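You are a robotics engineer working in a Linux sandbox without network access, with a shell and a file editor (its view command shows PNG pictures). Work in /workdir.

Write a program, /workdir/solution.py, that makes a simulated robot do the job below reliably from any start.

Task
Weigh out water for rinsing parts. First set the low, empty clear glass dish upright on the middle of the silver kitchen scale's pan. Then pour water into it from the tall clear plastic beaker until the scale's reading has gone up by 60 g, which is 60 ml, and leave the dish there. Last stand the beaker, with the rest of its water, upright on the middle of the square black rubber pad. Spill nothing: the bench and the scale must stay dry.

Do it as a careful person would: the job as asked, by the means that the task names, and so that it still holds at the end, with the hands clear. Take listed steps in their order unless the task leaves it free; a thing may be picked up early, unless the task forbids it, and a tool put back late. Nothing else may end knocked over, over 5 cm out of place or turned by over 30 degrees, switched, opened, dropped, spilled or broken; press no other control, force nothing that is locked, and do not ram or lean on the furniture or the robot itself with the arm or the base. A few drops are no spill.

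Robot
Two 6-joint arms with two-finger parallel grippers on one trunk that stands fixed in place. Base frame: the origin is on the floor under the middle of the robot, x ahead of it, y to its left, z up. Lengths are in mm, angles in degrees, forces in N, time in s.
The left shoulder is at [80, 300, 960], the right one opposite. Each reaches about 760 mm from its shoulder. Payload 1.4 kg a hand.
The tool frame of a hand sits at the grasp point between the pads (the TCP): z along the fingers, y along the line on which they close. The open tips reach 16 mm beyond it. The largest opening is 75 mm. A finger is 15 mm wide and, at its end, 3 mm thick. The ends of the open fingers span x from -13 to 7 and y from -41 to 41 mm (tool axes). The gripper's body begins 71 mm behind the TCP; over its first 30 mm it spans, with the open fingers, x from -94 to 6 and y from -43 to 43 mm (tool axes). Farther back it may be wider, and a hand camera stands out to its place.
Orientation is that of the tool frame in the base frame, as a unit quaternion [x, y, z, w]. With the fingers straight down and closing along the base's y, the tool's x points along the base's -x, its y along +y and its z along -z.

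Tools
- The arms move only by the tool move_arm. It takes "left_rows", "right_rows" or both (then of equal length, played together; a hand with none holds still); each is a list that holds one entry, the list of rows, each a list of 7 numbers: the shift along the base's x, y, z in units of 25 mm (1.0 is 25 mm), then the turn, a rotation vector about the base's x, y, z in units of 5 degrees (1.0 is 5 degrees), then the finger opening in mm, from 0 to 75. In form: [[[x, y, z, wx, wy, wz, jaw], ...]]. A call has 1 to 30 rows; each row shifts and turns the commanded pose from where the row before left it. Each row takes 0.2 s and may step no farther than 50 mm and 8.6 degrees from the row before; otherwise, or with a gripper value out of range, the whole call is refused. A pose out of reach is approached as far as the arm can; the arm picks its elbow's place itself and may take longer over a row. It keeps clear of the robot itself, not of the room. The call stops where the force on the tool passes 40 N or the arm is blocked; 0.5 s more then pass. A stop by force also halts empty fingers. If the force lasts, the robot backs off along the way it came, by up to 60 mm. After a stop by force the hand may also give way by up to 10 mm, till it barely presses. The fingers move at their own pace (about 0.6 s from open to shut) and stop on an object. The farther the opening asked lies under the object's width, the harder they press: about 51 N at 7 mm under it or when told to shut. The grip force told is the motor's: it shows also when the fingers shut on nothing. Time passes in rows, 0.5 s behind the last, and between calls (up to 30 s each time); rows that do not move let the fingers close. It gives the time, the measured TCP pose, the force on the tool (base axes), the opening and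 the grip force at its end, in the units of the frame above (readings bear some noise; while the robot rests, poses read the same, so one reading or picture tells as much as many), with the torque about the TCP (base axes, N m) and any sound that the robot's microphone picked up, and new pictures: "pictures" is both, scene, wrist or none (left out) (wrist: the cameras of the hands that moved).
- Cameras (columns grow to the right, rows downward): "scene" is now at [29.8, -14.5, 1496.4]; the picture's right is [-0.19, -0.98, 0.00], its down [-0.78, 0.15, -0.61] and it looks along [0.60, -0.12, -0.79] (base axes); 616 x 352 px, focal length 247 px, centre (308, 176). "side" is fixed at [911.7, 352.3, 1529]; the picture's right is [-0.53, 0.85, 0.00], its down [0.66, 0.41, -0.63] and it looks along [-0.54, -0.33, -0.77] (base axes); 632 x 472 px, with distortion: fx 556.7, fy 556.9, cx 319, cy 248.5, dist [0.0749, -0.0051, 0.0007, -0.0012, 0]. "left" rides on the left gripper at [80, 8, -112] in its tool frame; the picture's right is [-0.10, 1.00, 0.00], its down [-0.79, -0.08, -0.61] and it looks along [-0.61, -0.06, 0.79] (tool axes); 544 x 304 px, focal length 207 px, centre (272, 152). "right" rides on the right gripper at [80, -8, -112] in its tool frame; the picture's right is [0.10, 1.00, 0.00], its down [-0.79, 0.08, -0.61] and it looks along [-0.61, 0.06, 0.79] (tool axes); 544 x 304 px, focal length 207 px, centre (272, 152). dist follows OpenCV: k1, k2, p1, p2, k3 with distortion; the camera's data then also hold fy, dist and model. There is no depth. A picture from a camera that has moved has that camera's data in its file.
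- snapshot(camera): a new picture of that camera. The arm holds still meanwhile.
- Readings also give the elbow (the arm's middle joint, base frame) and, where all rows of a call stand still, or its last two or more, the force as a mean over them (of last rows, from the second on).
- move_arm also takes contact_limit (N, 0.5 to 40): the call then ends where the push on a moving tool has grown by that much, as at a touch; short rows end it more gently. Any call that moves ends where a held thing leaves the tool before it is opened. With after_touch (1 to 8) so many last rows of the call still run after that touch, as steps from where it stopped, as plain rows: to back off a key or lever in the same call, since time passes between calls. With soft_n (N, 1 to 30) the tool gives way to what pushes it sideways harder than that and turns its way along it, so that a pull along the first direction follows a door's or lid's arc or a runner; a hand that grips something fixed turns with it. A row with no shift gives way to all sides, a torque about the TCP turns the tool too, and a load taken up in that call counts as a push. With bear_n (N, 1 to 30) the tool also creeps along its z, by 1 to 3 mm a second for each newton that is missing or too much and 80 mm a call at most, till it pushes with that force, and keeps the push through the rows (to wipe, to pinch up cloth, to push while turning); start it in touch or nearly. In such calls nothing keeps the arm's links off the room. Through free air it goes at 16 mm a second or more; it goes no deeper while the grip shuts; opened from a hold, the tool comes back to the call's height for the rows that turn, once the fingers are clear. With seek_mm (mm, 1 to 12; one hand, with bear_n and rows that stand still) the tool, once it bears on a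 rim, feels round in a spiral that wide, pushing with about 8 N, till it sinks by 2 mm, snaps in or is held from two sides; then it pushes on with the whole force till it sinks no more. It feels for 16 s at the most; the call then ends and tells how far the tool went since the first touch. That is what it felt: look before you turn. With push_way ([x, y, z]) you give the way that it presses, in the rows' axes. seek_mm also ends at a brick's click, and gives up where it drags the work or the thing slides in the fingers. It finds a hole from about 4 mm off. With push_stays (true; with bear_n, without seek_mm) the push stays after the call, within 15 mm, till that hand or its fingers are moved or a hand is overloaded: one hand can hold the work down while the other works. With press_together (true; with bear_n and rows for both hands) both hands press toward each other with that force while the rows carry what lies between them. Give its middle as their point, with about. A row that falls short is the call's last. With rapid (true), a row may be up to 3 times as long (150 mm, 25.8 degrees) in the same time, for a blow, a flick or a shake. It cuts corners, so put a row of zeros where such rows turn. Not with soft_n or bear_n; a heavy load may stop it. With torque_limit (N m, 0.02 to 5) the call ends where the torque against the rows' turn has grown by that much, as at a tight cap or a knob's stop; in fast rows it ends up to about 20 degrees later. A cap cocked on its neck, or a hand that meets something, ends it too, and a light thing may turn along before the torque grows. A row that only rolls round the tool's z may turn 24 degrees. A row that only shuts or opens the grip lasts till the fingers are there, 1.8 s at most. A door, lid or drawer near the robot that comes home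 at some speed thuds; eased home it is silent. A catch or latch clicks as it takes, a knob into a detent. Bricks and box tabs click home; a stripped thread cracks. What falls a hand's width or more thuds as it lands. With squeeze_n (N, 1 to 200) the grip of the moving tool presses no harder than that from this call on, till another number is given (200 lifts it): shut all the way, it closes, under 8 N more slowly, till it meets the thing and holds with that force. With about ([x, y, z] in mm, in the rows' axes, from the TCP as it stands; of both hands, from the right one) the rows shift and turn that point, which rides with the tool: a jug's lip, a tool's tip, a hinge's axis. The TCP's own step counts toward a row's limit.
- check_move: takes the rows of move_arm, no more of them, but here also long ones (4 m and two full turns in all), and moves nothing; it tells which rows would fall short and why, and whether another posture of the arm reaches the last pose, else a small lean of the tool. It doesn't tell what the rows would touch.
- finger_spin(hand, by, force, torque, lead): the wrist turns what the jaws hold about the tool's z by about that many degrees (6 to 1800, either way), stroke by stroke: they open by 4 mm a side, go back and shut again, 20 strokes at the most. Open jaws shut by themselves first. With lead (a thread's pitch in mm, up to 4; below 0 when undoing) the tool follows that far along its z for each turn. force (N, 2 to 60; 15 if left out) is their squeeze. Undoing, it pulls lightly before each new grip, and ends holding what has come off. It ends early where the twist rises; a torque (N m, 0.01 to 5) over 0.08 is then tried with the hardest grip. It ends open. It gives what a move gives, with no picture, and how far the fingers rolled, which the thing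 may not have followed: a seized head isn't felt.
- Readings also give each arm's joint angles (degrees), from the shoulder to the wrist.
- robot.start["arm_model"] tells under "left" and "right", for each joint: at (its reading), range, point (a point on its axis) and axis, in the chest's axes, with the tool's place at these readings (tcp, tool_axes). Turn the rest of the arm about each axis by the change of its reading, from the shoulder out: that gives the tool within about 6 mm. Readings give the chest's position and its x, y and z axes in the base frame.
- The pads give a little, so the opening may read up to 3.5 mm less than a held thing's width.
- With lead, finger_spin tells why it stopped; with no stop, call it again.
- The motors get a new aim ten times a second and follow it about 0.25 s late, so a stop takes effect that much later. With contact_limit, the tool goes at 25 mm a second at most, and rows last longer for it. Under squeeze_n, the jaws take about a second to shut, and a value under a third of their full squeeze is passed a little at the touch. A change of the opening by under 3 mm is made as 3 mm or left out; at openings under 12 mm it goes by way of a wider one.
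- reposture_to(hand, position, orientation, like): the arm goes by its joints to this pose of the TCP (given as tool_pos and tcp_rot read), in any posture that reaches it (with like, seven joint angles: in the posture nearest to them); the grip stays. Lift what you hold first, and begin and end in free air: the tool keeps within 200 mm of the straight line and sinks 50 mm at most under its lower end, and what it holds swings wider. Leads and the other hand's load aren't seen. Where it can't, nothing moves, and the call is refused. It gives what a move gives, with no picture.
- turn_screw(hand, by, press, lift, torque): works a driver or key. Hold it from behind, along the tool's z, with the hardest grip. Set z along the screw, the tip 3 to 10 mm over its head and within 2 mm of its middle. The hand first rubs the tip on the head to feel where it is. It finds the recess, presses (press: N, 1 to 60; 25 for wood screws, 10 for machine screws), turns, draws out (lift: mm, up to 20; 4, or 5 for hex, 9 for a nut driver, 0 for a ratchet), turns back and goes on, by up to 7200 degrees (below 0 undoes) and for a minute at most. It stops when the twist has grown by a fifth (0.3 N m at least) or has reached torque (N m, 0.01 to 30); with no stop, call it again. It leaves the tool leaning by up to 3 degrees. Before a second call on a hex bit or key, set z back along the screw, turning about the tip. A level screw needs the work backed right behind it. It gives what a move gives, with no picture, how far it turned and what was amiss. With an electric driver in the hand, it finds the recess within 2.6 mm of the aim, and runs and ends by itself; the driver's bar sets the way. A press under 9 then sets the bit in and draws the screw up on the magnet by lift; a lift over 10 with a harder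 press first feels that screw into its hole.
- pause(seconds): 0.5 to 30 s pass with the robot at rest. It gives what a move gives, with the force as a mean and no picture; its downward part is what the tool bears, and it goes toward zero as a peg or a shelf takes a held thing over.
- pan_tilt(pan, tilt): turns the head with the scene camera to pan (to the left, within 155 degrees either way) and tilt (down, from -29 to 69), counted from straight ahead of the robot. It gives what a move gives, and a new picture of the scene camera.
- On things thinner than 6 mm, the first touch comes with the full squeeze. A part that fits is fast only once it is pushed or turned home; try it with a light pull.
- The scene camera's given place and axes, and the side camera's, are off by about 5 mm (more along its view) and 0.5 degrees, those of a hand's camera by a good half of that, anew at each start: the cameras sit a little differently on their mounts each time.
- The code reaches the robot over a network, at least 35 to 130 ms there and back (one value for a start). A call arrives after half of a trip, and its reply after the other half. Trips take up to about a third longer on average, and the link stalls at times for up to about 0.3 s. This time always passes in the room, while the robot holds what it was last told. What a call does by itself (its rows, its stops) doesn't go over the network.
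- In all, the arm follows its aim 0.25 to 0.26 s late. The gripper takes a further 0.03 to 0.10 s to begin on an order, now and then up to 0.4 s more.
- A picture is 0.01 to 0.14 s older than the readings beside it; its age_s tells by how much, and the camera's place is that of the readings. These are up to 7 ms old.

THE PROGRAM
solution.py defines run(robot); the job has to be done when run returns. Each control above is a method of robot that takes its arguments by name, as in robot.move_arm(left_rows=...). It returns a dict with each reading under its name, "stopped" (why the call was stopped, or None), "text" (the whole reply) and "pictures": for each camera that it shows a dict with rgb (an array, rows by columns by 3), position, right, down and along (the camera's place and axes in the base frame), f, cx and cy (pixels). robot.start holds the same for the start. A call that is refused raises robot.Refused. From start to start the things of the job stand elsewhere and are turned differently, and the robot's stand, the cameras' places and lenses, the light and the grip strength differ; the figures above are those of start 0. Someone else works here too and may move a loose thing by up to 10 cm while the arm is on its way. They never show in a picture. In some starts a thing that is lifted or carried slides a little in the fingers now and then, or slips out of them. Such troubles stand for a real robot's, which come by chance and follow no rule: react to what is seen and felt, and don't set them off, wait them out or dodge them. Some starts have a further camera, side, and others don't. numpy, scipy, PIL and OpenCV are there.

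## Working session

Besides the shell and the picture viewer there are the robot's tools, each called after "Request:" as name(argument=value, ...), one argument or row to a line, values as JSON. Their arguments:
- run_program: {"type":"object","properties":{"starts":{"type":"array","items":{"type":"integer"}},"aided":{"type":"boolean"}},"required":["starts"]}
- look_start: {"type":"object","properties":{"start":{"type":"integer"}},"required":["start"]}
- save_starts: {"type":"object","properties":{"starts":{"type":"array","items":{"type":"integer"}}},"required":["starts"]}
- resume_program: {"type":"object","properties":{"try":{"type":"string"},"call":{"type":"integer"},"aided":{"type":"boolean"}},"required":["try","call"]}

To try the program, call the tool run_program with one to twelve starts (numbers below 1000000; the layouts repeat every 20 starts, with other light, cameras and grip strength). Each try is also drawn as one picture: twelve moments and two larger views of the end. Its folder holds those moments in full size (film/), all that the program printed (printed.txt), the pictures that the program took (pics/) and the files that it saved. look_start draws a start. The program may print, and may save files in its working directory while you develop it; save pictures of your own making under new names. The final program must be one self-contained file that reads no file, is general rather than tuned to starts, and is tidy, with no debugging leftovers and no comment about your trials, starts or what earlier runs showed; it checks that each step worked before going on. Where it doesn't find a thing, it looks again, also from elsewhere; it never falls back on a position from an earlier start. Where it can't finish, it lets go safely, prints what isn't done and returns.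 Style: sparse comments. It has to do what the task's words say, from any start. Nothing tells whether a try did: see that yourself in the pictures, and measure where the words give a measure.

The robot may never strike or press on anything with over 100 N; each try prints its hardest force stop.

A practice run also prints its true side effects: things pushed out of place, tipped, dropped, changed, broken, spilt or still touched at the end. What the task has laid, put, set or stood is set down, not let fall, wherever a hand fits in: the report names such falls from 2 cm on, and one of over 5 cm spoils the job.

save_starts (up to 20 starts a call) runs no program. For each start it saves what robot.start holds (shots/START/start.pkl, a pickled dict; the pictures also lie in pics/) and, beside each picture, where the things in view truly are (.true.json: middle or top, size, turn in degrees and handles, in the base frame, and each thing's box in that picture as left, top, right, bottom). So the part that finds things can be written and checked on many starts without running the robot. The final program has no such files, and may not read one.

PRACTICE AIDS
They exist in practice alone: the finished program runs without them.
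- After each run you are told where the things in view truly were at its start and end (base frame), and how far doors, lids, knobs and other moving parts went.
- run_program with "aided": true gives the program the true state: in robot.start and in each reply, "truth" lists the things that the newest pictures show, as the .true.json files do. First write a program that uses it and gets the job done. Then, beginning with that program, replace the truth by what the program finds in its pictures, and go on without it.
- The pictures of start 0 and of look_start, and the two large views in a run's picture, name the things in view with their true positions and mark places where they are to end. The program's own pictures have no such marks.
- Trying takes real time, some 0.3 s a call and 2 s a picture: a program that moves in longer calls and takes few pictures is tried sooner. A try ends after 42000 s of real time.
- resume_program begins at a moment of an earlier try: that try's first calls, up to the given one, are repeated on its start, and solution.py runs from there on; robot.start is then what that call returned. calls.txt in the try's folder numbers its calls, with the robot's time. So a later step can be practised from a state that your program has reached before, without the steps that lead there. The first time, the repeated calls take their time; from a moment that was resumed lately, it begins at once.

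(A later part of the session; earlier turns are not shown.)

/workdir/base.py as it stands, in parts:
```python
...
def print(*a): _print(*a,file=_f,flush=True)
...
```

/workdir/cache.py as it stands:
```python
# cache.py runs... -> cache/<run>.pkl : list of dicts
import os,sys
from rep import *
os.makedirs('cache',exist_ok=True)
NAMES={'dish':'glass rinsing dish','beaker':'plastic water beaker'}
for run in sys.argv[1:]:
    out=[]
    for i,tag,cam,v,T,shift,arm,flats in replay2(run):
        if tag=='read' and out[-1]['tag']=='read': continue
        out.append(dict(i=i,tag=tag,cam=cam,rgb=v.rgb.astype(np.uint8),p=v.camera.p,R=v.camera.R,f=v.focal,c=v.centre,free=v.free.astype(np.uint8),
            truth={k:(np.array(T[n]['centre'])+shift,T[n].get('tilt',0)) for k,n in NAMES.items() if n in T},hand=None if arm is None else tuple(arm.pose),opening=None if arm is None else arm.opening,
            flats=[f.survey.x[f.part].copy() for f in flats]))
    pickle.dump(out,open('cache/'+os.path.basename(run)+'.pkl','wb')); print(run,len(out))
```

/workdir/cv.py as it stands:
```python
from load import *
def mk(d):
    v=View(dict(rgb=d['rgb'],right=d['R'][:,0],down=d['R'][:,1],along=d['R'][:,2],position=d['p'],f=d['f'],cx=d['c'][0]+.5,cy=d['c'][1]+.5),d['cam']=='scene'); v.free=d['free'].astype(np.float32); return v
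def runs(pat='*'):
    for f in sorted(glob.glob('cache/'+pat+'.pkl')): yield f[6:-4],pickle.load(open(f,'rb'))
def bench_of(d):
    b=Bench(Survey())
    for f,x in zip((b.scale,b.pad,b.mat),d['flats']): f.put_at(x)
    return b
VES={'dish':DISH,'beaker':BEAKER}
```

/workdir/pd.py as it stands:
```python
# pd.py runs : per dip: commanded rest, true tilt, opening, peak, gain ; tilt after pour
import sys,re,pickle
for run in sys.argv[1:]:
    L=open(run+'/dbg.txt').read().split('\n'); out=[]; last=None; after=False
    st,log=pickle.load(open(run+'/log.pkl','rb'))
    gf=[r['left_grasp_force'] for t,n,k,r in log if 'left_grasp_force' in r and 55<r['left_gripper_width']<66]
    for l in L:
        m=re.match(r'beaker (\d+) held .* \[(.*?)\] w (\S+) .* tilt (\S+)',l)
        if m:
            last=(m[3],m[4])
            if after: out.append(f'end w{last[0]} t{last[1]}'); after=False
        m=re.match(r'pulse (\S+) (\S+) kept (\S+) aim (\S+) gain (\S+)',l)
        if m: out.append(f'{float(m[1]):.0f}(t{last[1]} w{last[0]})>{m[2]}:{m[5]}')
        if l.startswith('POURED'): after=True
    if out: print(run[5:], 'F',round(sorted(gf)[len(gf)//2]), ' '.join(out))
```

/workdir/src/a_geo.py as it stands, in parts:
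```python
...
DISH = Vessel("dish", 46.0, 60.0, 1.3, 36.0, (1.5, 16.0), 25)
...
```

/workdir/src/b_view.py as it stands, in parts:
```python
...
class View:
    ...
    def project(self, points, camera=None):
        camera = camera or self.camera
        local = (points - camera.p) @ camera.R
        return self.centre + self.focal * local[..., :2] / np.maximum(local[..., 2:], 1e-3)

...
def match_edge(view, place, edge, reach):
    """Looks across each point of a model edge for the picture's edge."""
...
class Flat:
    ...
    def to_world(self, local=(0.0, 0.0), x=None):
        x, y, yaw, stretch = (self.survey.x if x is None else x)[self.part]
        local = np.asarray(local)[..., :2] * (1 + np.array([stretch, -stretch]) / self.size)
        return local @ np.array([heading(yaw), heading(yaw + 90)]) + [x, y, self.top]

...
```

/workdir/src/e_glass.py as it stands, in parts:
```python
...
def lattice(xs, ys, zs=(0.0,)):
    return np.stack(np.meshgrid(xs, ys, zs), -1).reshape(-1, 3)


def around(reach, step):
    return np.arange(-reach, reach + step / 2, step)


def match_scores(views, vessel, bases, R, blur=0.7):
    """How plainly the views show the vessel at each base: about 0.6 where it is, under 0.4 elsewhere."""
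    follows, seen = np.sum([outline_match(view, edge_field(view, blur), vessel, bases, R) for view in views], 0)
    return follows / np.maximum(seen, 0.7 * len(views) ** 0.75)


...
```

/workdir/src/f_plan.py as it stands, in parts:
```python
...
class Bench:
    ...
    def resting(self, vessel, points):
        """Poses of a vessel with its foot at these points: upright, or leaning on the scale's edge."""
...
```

Request:
run_program(
  starts=[108,113,2],
  aided=true,
)

```text
start 108: the program ran to its end; ended at 291 s after 229 calls; force stops 0; side effects: none; picture: runs/019_start108/film.png
truly, at the start (base frame, mm): glass rinsing dish middle [686.0, -64.0, 790.0], turned -82.0 degrees; kitchen scale pan top [638.0, 130.0, 778.0], turned -90.0 degrees; plastic water beaker middle [484.0, -195.0, 808.0], turned -97.0 degrees; black rubber pad middle [510.0, -50.0, 760.0], turned 180.0 degrees; kitchen scale tare button middle [534.0, 75.0, 779.0], slid to -0.0 (shut 0.0, open 2.0)
truly, at the end (base frame, mm): glass rinsing dish middle [633.0, 134.0, 808.0], turned -95.0 degrees; kitchen scale pan top [638.0, 130.0, 778.0], turned -90.0 degrees; plastic water beaker middle [515.0, -55.0, 809.0], turned -88.0 degrees; black rubber pad middle [510.0, -50.0, 760.0], turned 180.0 degrees; kitchen scale tare button middle [534.0, 75.0, 779.0], slid to -0.0 (shut 0.0, open 2.0); kitchen scale middle [620.0, 130.0, 769.0], turned -90.0 degrees; salmon soldering mat middle [525.0, -398.0, 761.0], turned 180.0 degrees; blue repaired board middle [550.0, -460.0, 764.0], turned -168.0 degrees; yellow oil bottle cap middle [584.0, -618.0, 828.0], turned 180.0 degrees; red precision screwdriver middle [697.0, -425.0, 819.0], turned 180.0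 degrees; blue precision screwdriver middle [697.0, -453.0, 819.0], turned 180.0 degrees; yellow precision screwdriver middle [697.0, -481.0, 819.0], turned 180.0 degrees; yellow oil bottle middle [584.0, -618.0, 786.0], turned 180.0 degrees; blue soldering iron middle [805.0, 48.0, 794.0], turned 180.0 degrees; top bench drawer middle [629.0, 171.0, 646.0], slid to 0.0 (shut 0.0, open 340.0); steel parts dish middle [590.0, 370.0, 781.0], turned 180.0 degrees
truly, parts that move: kitchen scale tare button slides from 0 (shut) to 2 (open) mm: -0 at the start, -0 to -0 on the way, -0 at the end; top bench drawer slides from 0 (shut) to 340 (open) mm: 0 at the start, 0 to 0 on the way, 0 at the end; shallow bench drawer slides from 0 (shut) to 340 (open) mm: 0 at the start, 0 to 0 on the way, 0 at the end; soldering heat knob turns from 0 (shut) to 90 (open) degrees: 0 at the start, 0 to 0 on the way, 0 at the end; left mouse button slides from 0 (shut) to 1 (open) mm: -0 at the start, -0 to -0 on the way, -0 at the end; desk fan speed dial turns from 0 (shut) to 120 (open) degrees: 0 at the start, 0 to 0 on the way, 0 at the end; desk fan vanes turns from 0 (shut) to 180 (open) degrees: -0 at the start, -0 to -0 on the way, -0 at the end; middle bench drawer slides from 0 (shut) to 340 (open) mm: 0 at the start, 0 to 0 on the way, 0 at the end

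start 113: the program ran to its end; ended at 305 s after 240 calls; force stops 0; side effects: none; picture: runs/019_start113/film.png
truly, at the start (base frame, mm): glass rinsing dish middle [681.0, -126.0, 790.0], turned -89.0 degrees; kitchen scale pan top [638.0, 80.0, 778.0], turned -90.0 degrees; plastic water beaker middle [571.0, -247.0, 808.0], turned -106.0 degrees; black rubber pad middle [510.0, -100.0, 760.0], turned 180.0 degrees; steel parts dish middle [590.0, 320.0, 781.0], turned 180.0 degrees; kitchen scale tare button middle [534.0, 25.0, 779.0], slid to -0.0 (shut 0.0, open 2.0); masking tape middle [570.0, 550.0, 772.0], turned 180.0 degrees
truly, at the end (base frame, mm): glass rinsing dish middle [638.0, 81.0, 808.0], turned -73.0 degrees; kitchen scale pan top [638.0, 80.0, 778.0], turned -90.0 degrees; plastic water beaker middle [584.0, -108.0, 809.0], turned -63.0 degrees; black rubber pad middle [586.0, -110.0, 760.0], turned -179.0 degrees; kitchen scale tare button middle [534.0, 25.0, 779.0], slid to -0.0 (shut 0.0, open 2.0); kitchen scale middle [620.0, 80.0, 769.0], turned -90.0 degrees; salmon soldering mat middle [525.0, -448.0, 761.0], turned 180.0 degrees; black memory chip middle [502.0, -504.0, 763.0], turned -149.0 degrees; square processor chip middle [480.0, -525.0, 763.0], turned -172.0 degrees; blue repaired board middle [550.0, -510.0, 764.0], turned -168.0 degrees; cut shield lid middle [590.0, -500.0, 763.0], turned -103.0 degrees; blue soldering iron middle [805.0, -2.0, 794.0], turned 180.0 degrees; steel parts dish middle [590.0, 320.0, 781.0], turned 180.0 degrees; top bench drawer middle [629.0, 121.0, 646.0], slid to 0.0 (shut 0.0, open 340.0); red precision screwdriver middle [697.0, -475.0, 819.0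], turned 180.0 degrees; blue precision screwdriver middle [697.0, -503.0, 819.0], turned 180.0 degrees
truly, parts that move: kitchen scale tare button slides from 0 (shut) to 2 (open) mm: -0 at the start, -0 to -0 on the way, -0 at the end; top bench drawer slides from 0 (shut) to 340 (open) mm: 0 at the start, 0 to 0 on the way, 0 at the end; soldering heat knob turns from 0 (shut) to 90 (open) degrees: 0 at the start, 0 to 0 on the way, 0 at the end; curing start key slides from 0 (shut) to 2 (open) mm: -0 at the start, -0 to -0 on the way, -0 at the end; middle bench drawer slides from 0 (shut) to 340 (open) mm: 0 at the start, 0 to 0 on the way, 0 at the end; desk fan speed dial turns from 0 (shut) to 120 (open) degrees: 0 at the start, 0 to 0 on the way, 0 at the end; desk fan vanes turns from 0 (shut) to 180 (open) degrees: -0 at the start, -0 to -0 on the way, -0 at the end; shallow bench drawer slides from 0 (shut) to 340 (open) mm: 0 at the start, 0 to 0 on the way, 0 at the end

start 2: the program ran to its end; ended at 263 s after 204 calls; force stops 0; side effects: none; picture: runs/019_start2/film.png
truly, at the start (base frame, mm): glass rinsing dish middle [676.0, -130.0, 790.0], turned 90.0 degrees; kitchen scale pan top [638.0, 80.0, 778.0], turned -90.0 degrees; plastic water beaker middle [543.0, -278.0, 808.0], turned -135.0 degrees; black rubber pad middle [499.0, -116.0, 760.0], turned -171.0 degrees; steel parts dish middle [590.0, 320.0, 781.0], turned 180.0 degrees; salmon soldering mat middle [525.0, -448.0, 761.0], turned 180.0 degrees; kitchen scale tare button middle [534.0, 25.0, 779.0], slid to -0.0 (shut 0.0, open 2.0); square processor chip middle [480.0, -525.0, 763.0], turned -172.0 degrees; masking tape middle [570.0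, 550.0, 772.0], turned 180.0 degrees
truly, at the end (base frame, mm): glass rinsing dish middle [638.0, 77.0, 808.0], turned 103.0 degrees; kitchen scale pan top [638.0, 80.0, 778.0], turned -90.0 degrees; plastic water beaker middle [501.0, -120.0, 809.0], turned -144.0 degrees; black rubber pad middle [499.0, -116.0, 760.0], turned -171.0 degrees; kitchen scale tare button middle [534.0, 25.0, 779.0], slid to -0.0 (shut 0.0, open 2.0); kitchen scale middle [620.0, 80.0, 769.0], turned -90.0 degrees; salmon soldering mat middle [525.0, -448.0, 761.0], turned 180.0 degrees; blue repaired board middle [550.0, -510.0, 764.0], turned -168.0 degrees; red precision screwdriver middle [697.0, -475.0, 819.0], turned 180.0 degrees; blue precision screwdriver middle [697.0, -503.0, 819.0], turned 180.0 degrees; yellow oil bottle cap middle [584.0, -668.0, 828.0], turned 180.0 degrees; blue soldering iron middle [805.0, -2.0, 794.0], turned 180.0 degrees; yellow precision screwdriver middle [697.0, -531.0, 819.0], turned 180.0 degrees; top bench drawer middle [629.0, 121.0, 646.0], slid to 0.0 (shut 0.0, open 340.0); steel parts dish middle [590.0, 320.0, 781.0], turned 180.0 degrees; black iron rest middle [805.0, -35.0, 781.0], turned 180.0 degrees
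truly, parts that move: kitchen scale tare button slides from 0 (shut) to 2 (open) mm: -0 at the start, -0 to -0 on the way, -0 at the end; top bench drawer slides from 0 (shut) to 340 (open) mm: 0 at the start, 0 to 0 on the way, 0 at the end; shallow bench drawer slides from 0 (shut) to 340 (open) mm: 0 at the start, 0 to 0 on the way, 0 at the end; soldering heat knob turns from 0 (shut) to 90 (open) degrees: 0 at the start, 0 to 0 on the way, 0 at the end; curing start key slides from 0 (shut) to 2 (open) mm: -0 at the start, -0 to -0 on the way, -0 at the end; middle bench drawer slides from 0 (shut) to 340 (open) mm: 0 at the start, 0 to 0 on the way, 0 at the end; desk fan speed dial turns from 0 (shut) to 120 (open) degrees: 0 at the start, 0 to 0 on the way, 0 at the end; desk fan vanes turns from 0 (shut) to 180 (open) degrees: -0 at the start, -0 to -0 on the way, -0 at the end
```

```bash
cd /workdir && python3 sm.py runs/019_start*; python3 pd.py runs/019*; cat > mv.py <<'E'
# mv.py runs : when flats truly moved
import pickle,sys
for run in sys.argv[1:]:
    st,log=pickle.load(open(run+'/log.pkl','rb')); last={}
    for i,(t,n,kw,r) in enumerate(log):
        for x in r.get('truth',[]):
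            if x['name'] in ('black rubber pad','kitchen scale'):
                if x['name'] in last and max(abs(a-b) for a,b in zip(x['centre'],last[x['name']][1]))>2: print(run,x['name'],last[x['name']],'->',i+1,x['centre'])
                last[x['name']]=(i+1,x['centre'])
E
python3 mv.py runs/01[3-9]*; grep -v '^  look' runs/019_start113/dbg.txt | grep -B9 -A14 TROUBLE | cut -c1-160
```

```text
== 019_start108 | take dish l 11.0; TROUBLE 34 the left arm stopped: the held thing left the tool; take dish l 13.8; TROUBLE 67 the left arm stopped: the held thing left the tool; take dish l 13.8; OFF BY dish [-5.7 4.5 0. ]; shows None; take beaker l 14.0; POURED 59; OFF BY beaker [ 5. -3.5 0. ]; shows None; OFF BY dish [-3.1 2.8 0. ]; OFF BY beaker [ 6. -3.6 0. ]; shows 89; UNDONE [] | pulses 0/40 22/40 30/27 5/6 2/3 | min {'guess': 0.46, 'sure': 0.23, 'spot': 0.11, 'held': 0.35} uncal 7
== 019_start113 | take dish r 14.0; OFF BY dish [0.5 0.7 0. ]; shows None; take beaker r 13.4; take beaker l 14.0; POURED 62; TROUBLE 199 the scale or the pad has moved; take beaker l 14.0; OFF BY beaker [-2. 1.5 0. ]; shows None; OFF BY dish [-0.6 -0.1 0. ]; OFF BY beaker [-1.1 3. 0. ]; shows None; UNDONE [] | pulses 0/40 25/40 26/24 5/6 6/4 | min {'guess': 0.44, 'sure': 0.23, 'spot': 0.1, 'held': 0.42} uncal 8
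== 019_start2 | take dish r 13.8; OFF BY dish [-0.5 -0.6 0. ]; shows None; take beaker r 14.0; take beaker l 13.6; POURED 62; OFF BY beaker [ 4.2 -3. 0. ]; shows None; OFF BY dish [ 0.7 -3.8 0. ]; OFF BY beaker [ 5.2 -1. 0. ]; shows None; UNDONE [] | pulses 0/40 27/40 18/23 10/10 7/5 | min {'guess': 0.41, 'sure': 0.18, 'spot': 0.1, 'held': 0.35} uncal 2
019_start108 F 29 29(t27 w60.8)>59.0:0 52(t51 w60.8)>70.7:22 62(t61 w60.8)>77.5:30 67(t66 w60.5)>76.2:5 69(t68 w60.5)>76.7:2 end w60.5 t2
019_start113 F 30 29(t28 w61.2)>59.0:0 52(t51 w61.2)>70.7:25 62(t62 w61.2)>76.4:26 67(t66 w61.2)>75.7:5 68(t68 w61.2)>76.5:6 end w60.8 t1
019_start2 F 31 29(t29 w60.9)>59.0:0 52(t52 w60.9)>70.7:27 62(t60 w60.8)>75.6:18 67(t66 w60.8)>77.4:10 69(t67 w60.8)>78.1:7 end w60.6 t2
runs/019_start113 black rubber pad (75, [510.0, -100.0, 760.0]) -> 76 [581.0, -109.0, 761.0]
runs/019_start113 black rubber pad (76, [581.0, -109.0, 761.0]) -> 77 [586.0, -110.0, 760.0]
pulse 68.2 76.5 kept 36.5 aim 4 gain 6 sum 62 err [ 1.2  2.7 -1.8] [ 0.3  0.2 -0.2]
    reads 192 0.97 [1. 1. 1.] [0.5 0.2 0.3]
    reads 192 0.97 [1. 1. 1.] [0.5 0.2 0.3]
POURED 62
beaker 180 held 0.42 0.15 [-4.  0. 48.] w 60.8 off [-1.3 -0.9 -2.1] [661.6 174.8 797.3] err [-1.1 -2.  -2.2] tilt 1
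beaker 183 held 0.43 0.22 [-2.  0. 48.] w 60.8 off [-0.6 -0.7 -0.4] [520.4 154.8 795.9] err [-1.3 -1.7  0.4] tilt 1
beaker 185 held 0.57 0.14 [-2. -1. 49.] w 60.8 off [-0.7 -1.1  2.3] [521.9  15.  797.4] err [ 1.2 -1.5 -0.1] tilt 2
beaker 188 held 0.44 0.17 [ 4.  3. 48.] w 60.4 off [-0.   1.3 -1.5] [499.9 -94.9 795.5] err [-3.8  1.6  1. ] tilt 5
beaker 192 held 0.49 0.13 [ 4.  2. 48.] w 60.4 off [ 0.3  0.7 -0.8] [508.1 -96.  772.1] err [-3.5  1.6  1.6] tilt 5
TROUBLE 199 the scale or the pad has moved
beaker 208 guess 0.62 [ 520. -100.  761.] err [ 3.4 -0.6 -0.5] tilt 0
beaker 210 sure 0.36 [ 517. -100.  761.] err [ 0.4 -0.6 -0.5] tilt 0
dish 210 guess 0.44 [636.  84. 778.] err [ 2.4 -1.6  0. ] tilt 0
dish 213 sure 0.25 [632.5  85.5 778. ] err [-0.9 -0.4  0. ] tilt 0
take beaker left 14.0 [ 0.  0. 53.] 62 -41
beaker 215 spot 0.38 [ 519. -100.  761.] err [ 2.4 -0.9 -0.5] tilt 0
beaker 218 spot 0.19 [ 517.5 -100.5  761. ] err [ 1.  -1.2 -0.5] tilt 0
beaker 220 spot 0.23 [ 516.  -100.5  761. ] err [-0.2 -1.  -0.5] tilt 0
beaker 222 spot 0.26 [ 518. -101.  761.] err [ 2.  -1.4 -0.5] tilt 0
beaker 224 held 0.56 0.13 [-2. -1. 52.] w 60.8 off [ 0.  -0.3 -0.7] [ 518.4 -100.9  761.5] err [ 1.5 -2.3 -0. ] tilt 0
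beaker 226 held 0.57 0.21 [-2. -1. 54.] w 60.4 off [ 0.4  0.7 -3.9] [518.7 -99.8 790. ] err [ 2.8 -2.1  0.5] tilt 1
beaker 228 held 0.6 0.18 [-4.  0. 53.] w 60.4 off [1.2 0.9 2.6] [ 584.4 -106.7  799.7] err [ 4.5 -1.1  0.2] tilt 0
beaker 231 held 0.62 0.23 [-4.  0. 52.] w 60.4 off [-0.1  0.2  0. ] [ 582.2 -105.3  774.2] err [ 3.2 -1.7 -0.3] tilt 0
beaker 238 spot 0.34 [ 580.4 -103.9  761. ] err [ 1.4 -0.4 -0.5] tilt 0
```

```bash
cd /workdir && python3 cache.py runs/018_start109 runs/018_start112 runs/018_start119 runs/019_start* >/dev/null; cat > g9.py <<'E'
from cv import *
import collections
res=collections.defaultdict(list)
for run,D in runs('01[6-9]*'):
    for k,d in enumerate(D):
        w=d['tag'].split()
        if not w or not (w[-1] in ('placed','dish','beaker','wide')): continue
        v=mk(d); B=bench_of(d)
        for n,fl in (('scale',B.scale),('pad',B.pad)):
            p,_,_,seen=match_edge(v,lambda _,p:v.project(fl.to_world(p)),fl.edge,8)
            if seen>=25:
                res[n].append(len(p)/seen)
                if len(p)/seen<0.8: print(run,d['i'],d['tag'],n,len(p),seen)
for k,r in res.items(): print(k,len(r),np.percentile(r,[0,1,10,50]).round(2))
E
cat > g10.py <<'E'
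from cv import *
rows=[]
for run,D in runs('01[6-9]*'):
    for k,d in enumerate(D):
        if d['tag']!='beaker held' or d['truth']['beaker'][1]>20: continue
        v=mk(d); B=bench_of(d); tr=d['truth']['dish'][0]-30*Z
        s=lattice(around(120,3),around(120,3)); b,R=B.resting(DISH,tr+s); sc=match_scores([v],DISH,b,R); near=np.linalg.norm(s,axis=1)<12; far=np.linalg.norm(s,axis=1)>25
        rows.append((np.linalg.norm((d['truth']['beaker'][0]-tr)[:2]),(d['truth']['beaker'][0]-tr)[1],sc[near].max(),sc[far].max()))
r=np.array(rows); np.set_printoptions(precision=2)
for lo,hi in ((-500,-300),(-300,-220),(-220,-150),(-150,-100),(-100,0),(0,85),(85,300)):
    m=(r[:,1]>lo)&(r[:,1]<=hi)
    if m.any(): print(lo,hi,m.sum(),'true',np.percentile(r[m,2],[0,10,50,90]),'false',np.percentile(r[m,3],[50,90,100]))
E
python3 g9.py > /tmp/9.txt & python3 g10.py; wait; cat /tmp/9.txt
```

```text
-500 -300 54 true [0.  0.  0.  0.4] false [0.   0.46 0.55]
-300 -220 1 true [0.53 0.53 0.53 0.53] false [0.4 0.4 0.4]
-220 -150 87 true [0.   0.   0.   0.14] false [0.24 0.28 0.35]
-150 -100 4 true [0.25 0.27 0.41 0.51] false [0.35 0.39 0.41]
-100 0 42 true [0.41 0.45 0.51 0.6 ] false [0.32 0.44 0.52]
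0 85 45 true [0.24 0.26 0.34 0.42] false [0.43 0.58 0.64]
85 300 40 true [0.28 0.32 0.42 0.54] false [0.38 0.46 0.53]
019_start113 199 beaker placed pad 30 65
019_start113 203 wide pad 35 62
019_start113 208 wide pad 25 37
019_start113 210 beaker pad 25 51
019_start113 213 dish pad 18 38
019_start113 215 beaker pad 18 53
019_start113 238 beaker placed pad 23 44
019_start113 240 dish beaker placed pad 40 60
scale 256 [0.9 1.  1.  1. ]
pad 207 [0.3 0.5 1.  1. ]
```

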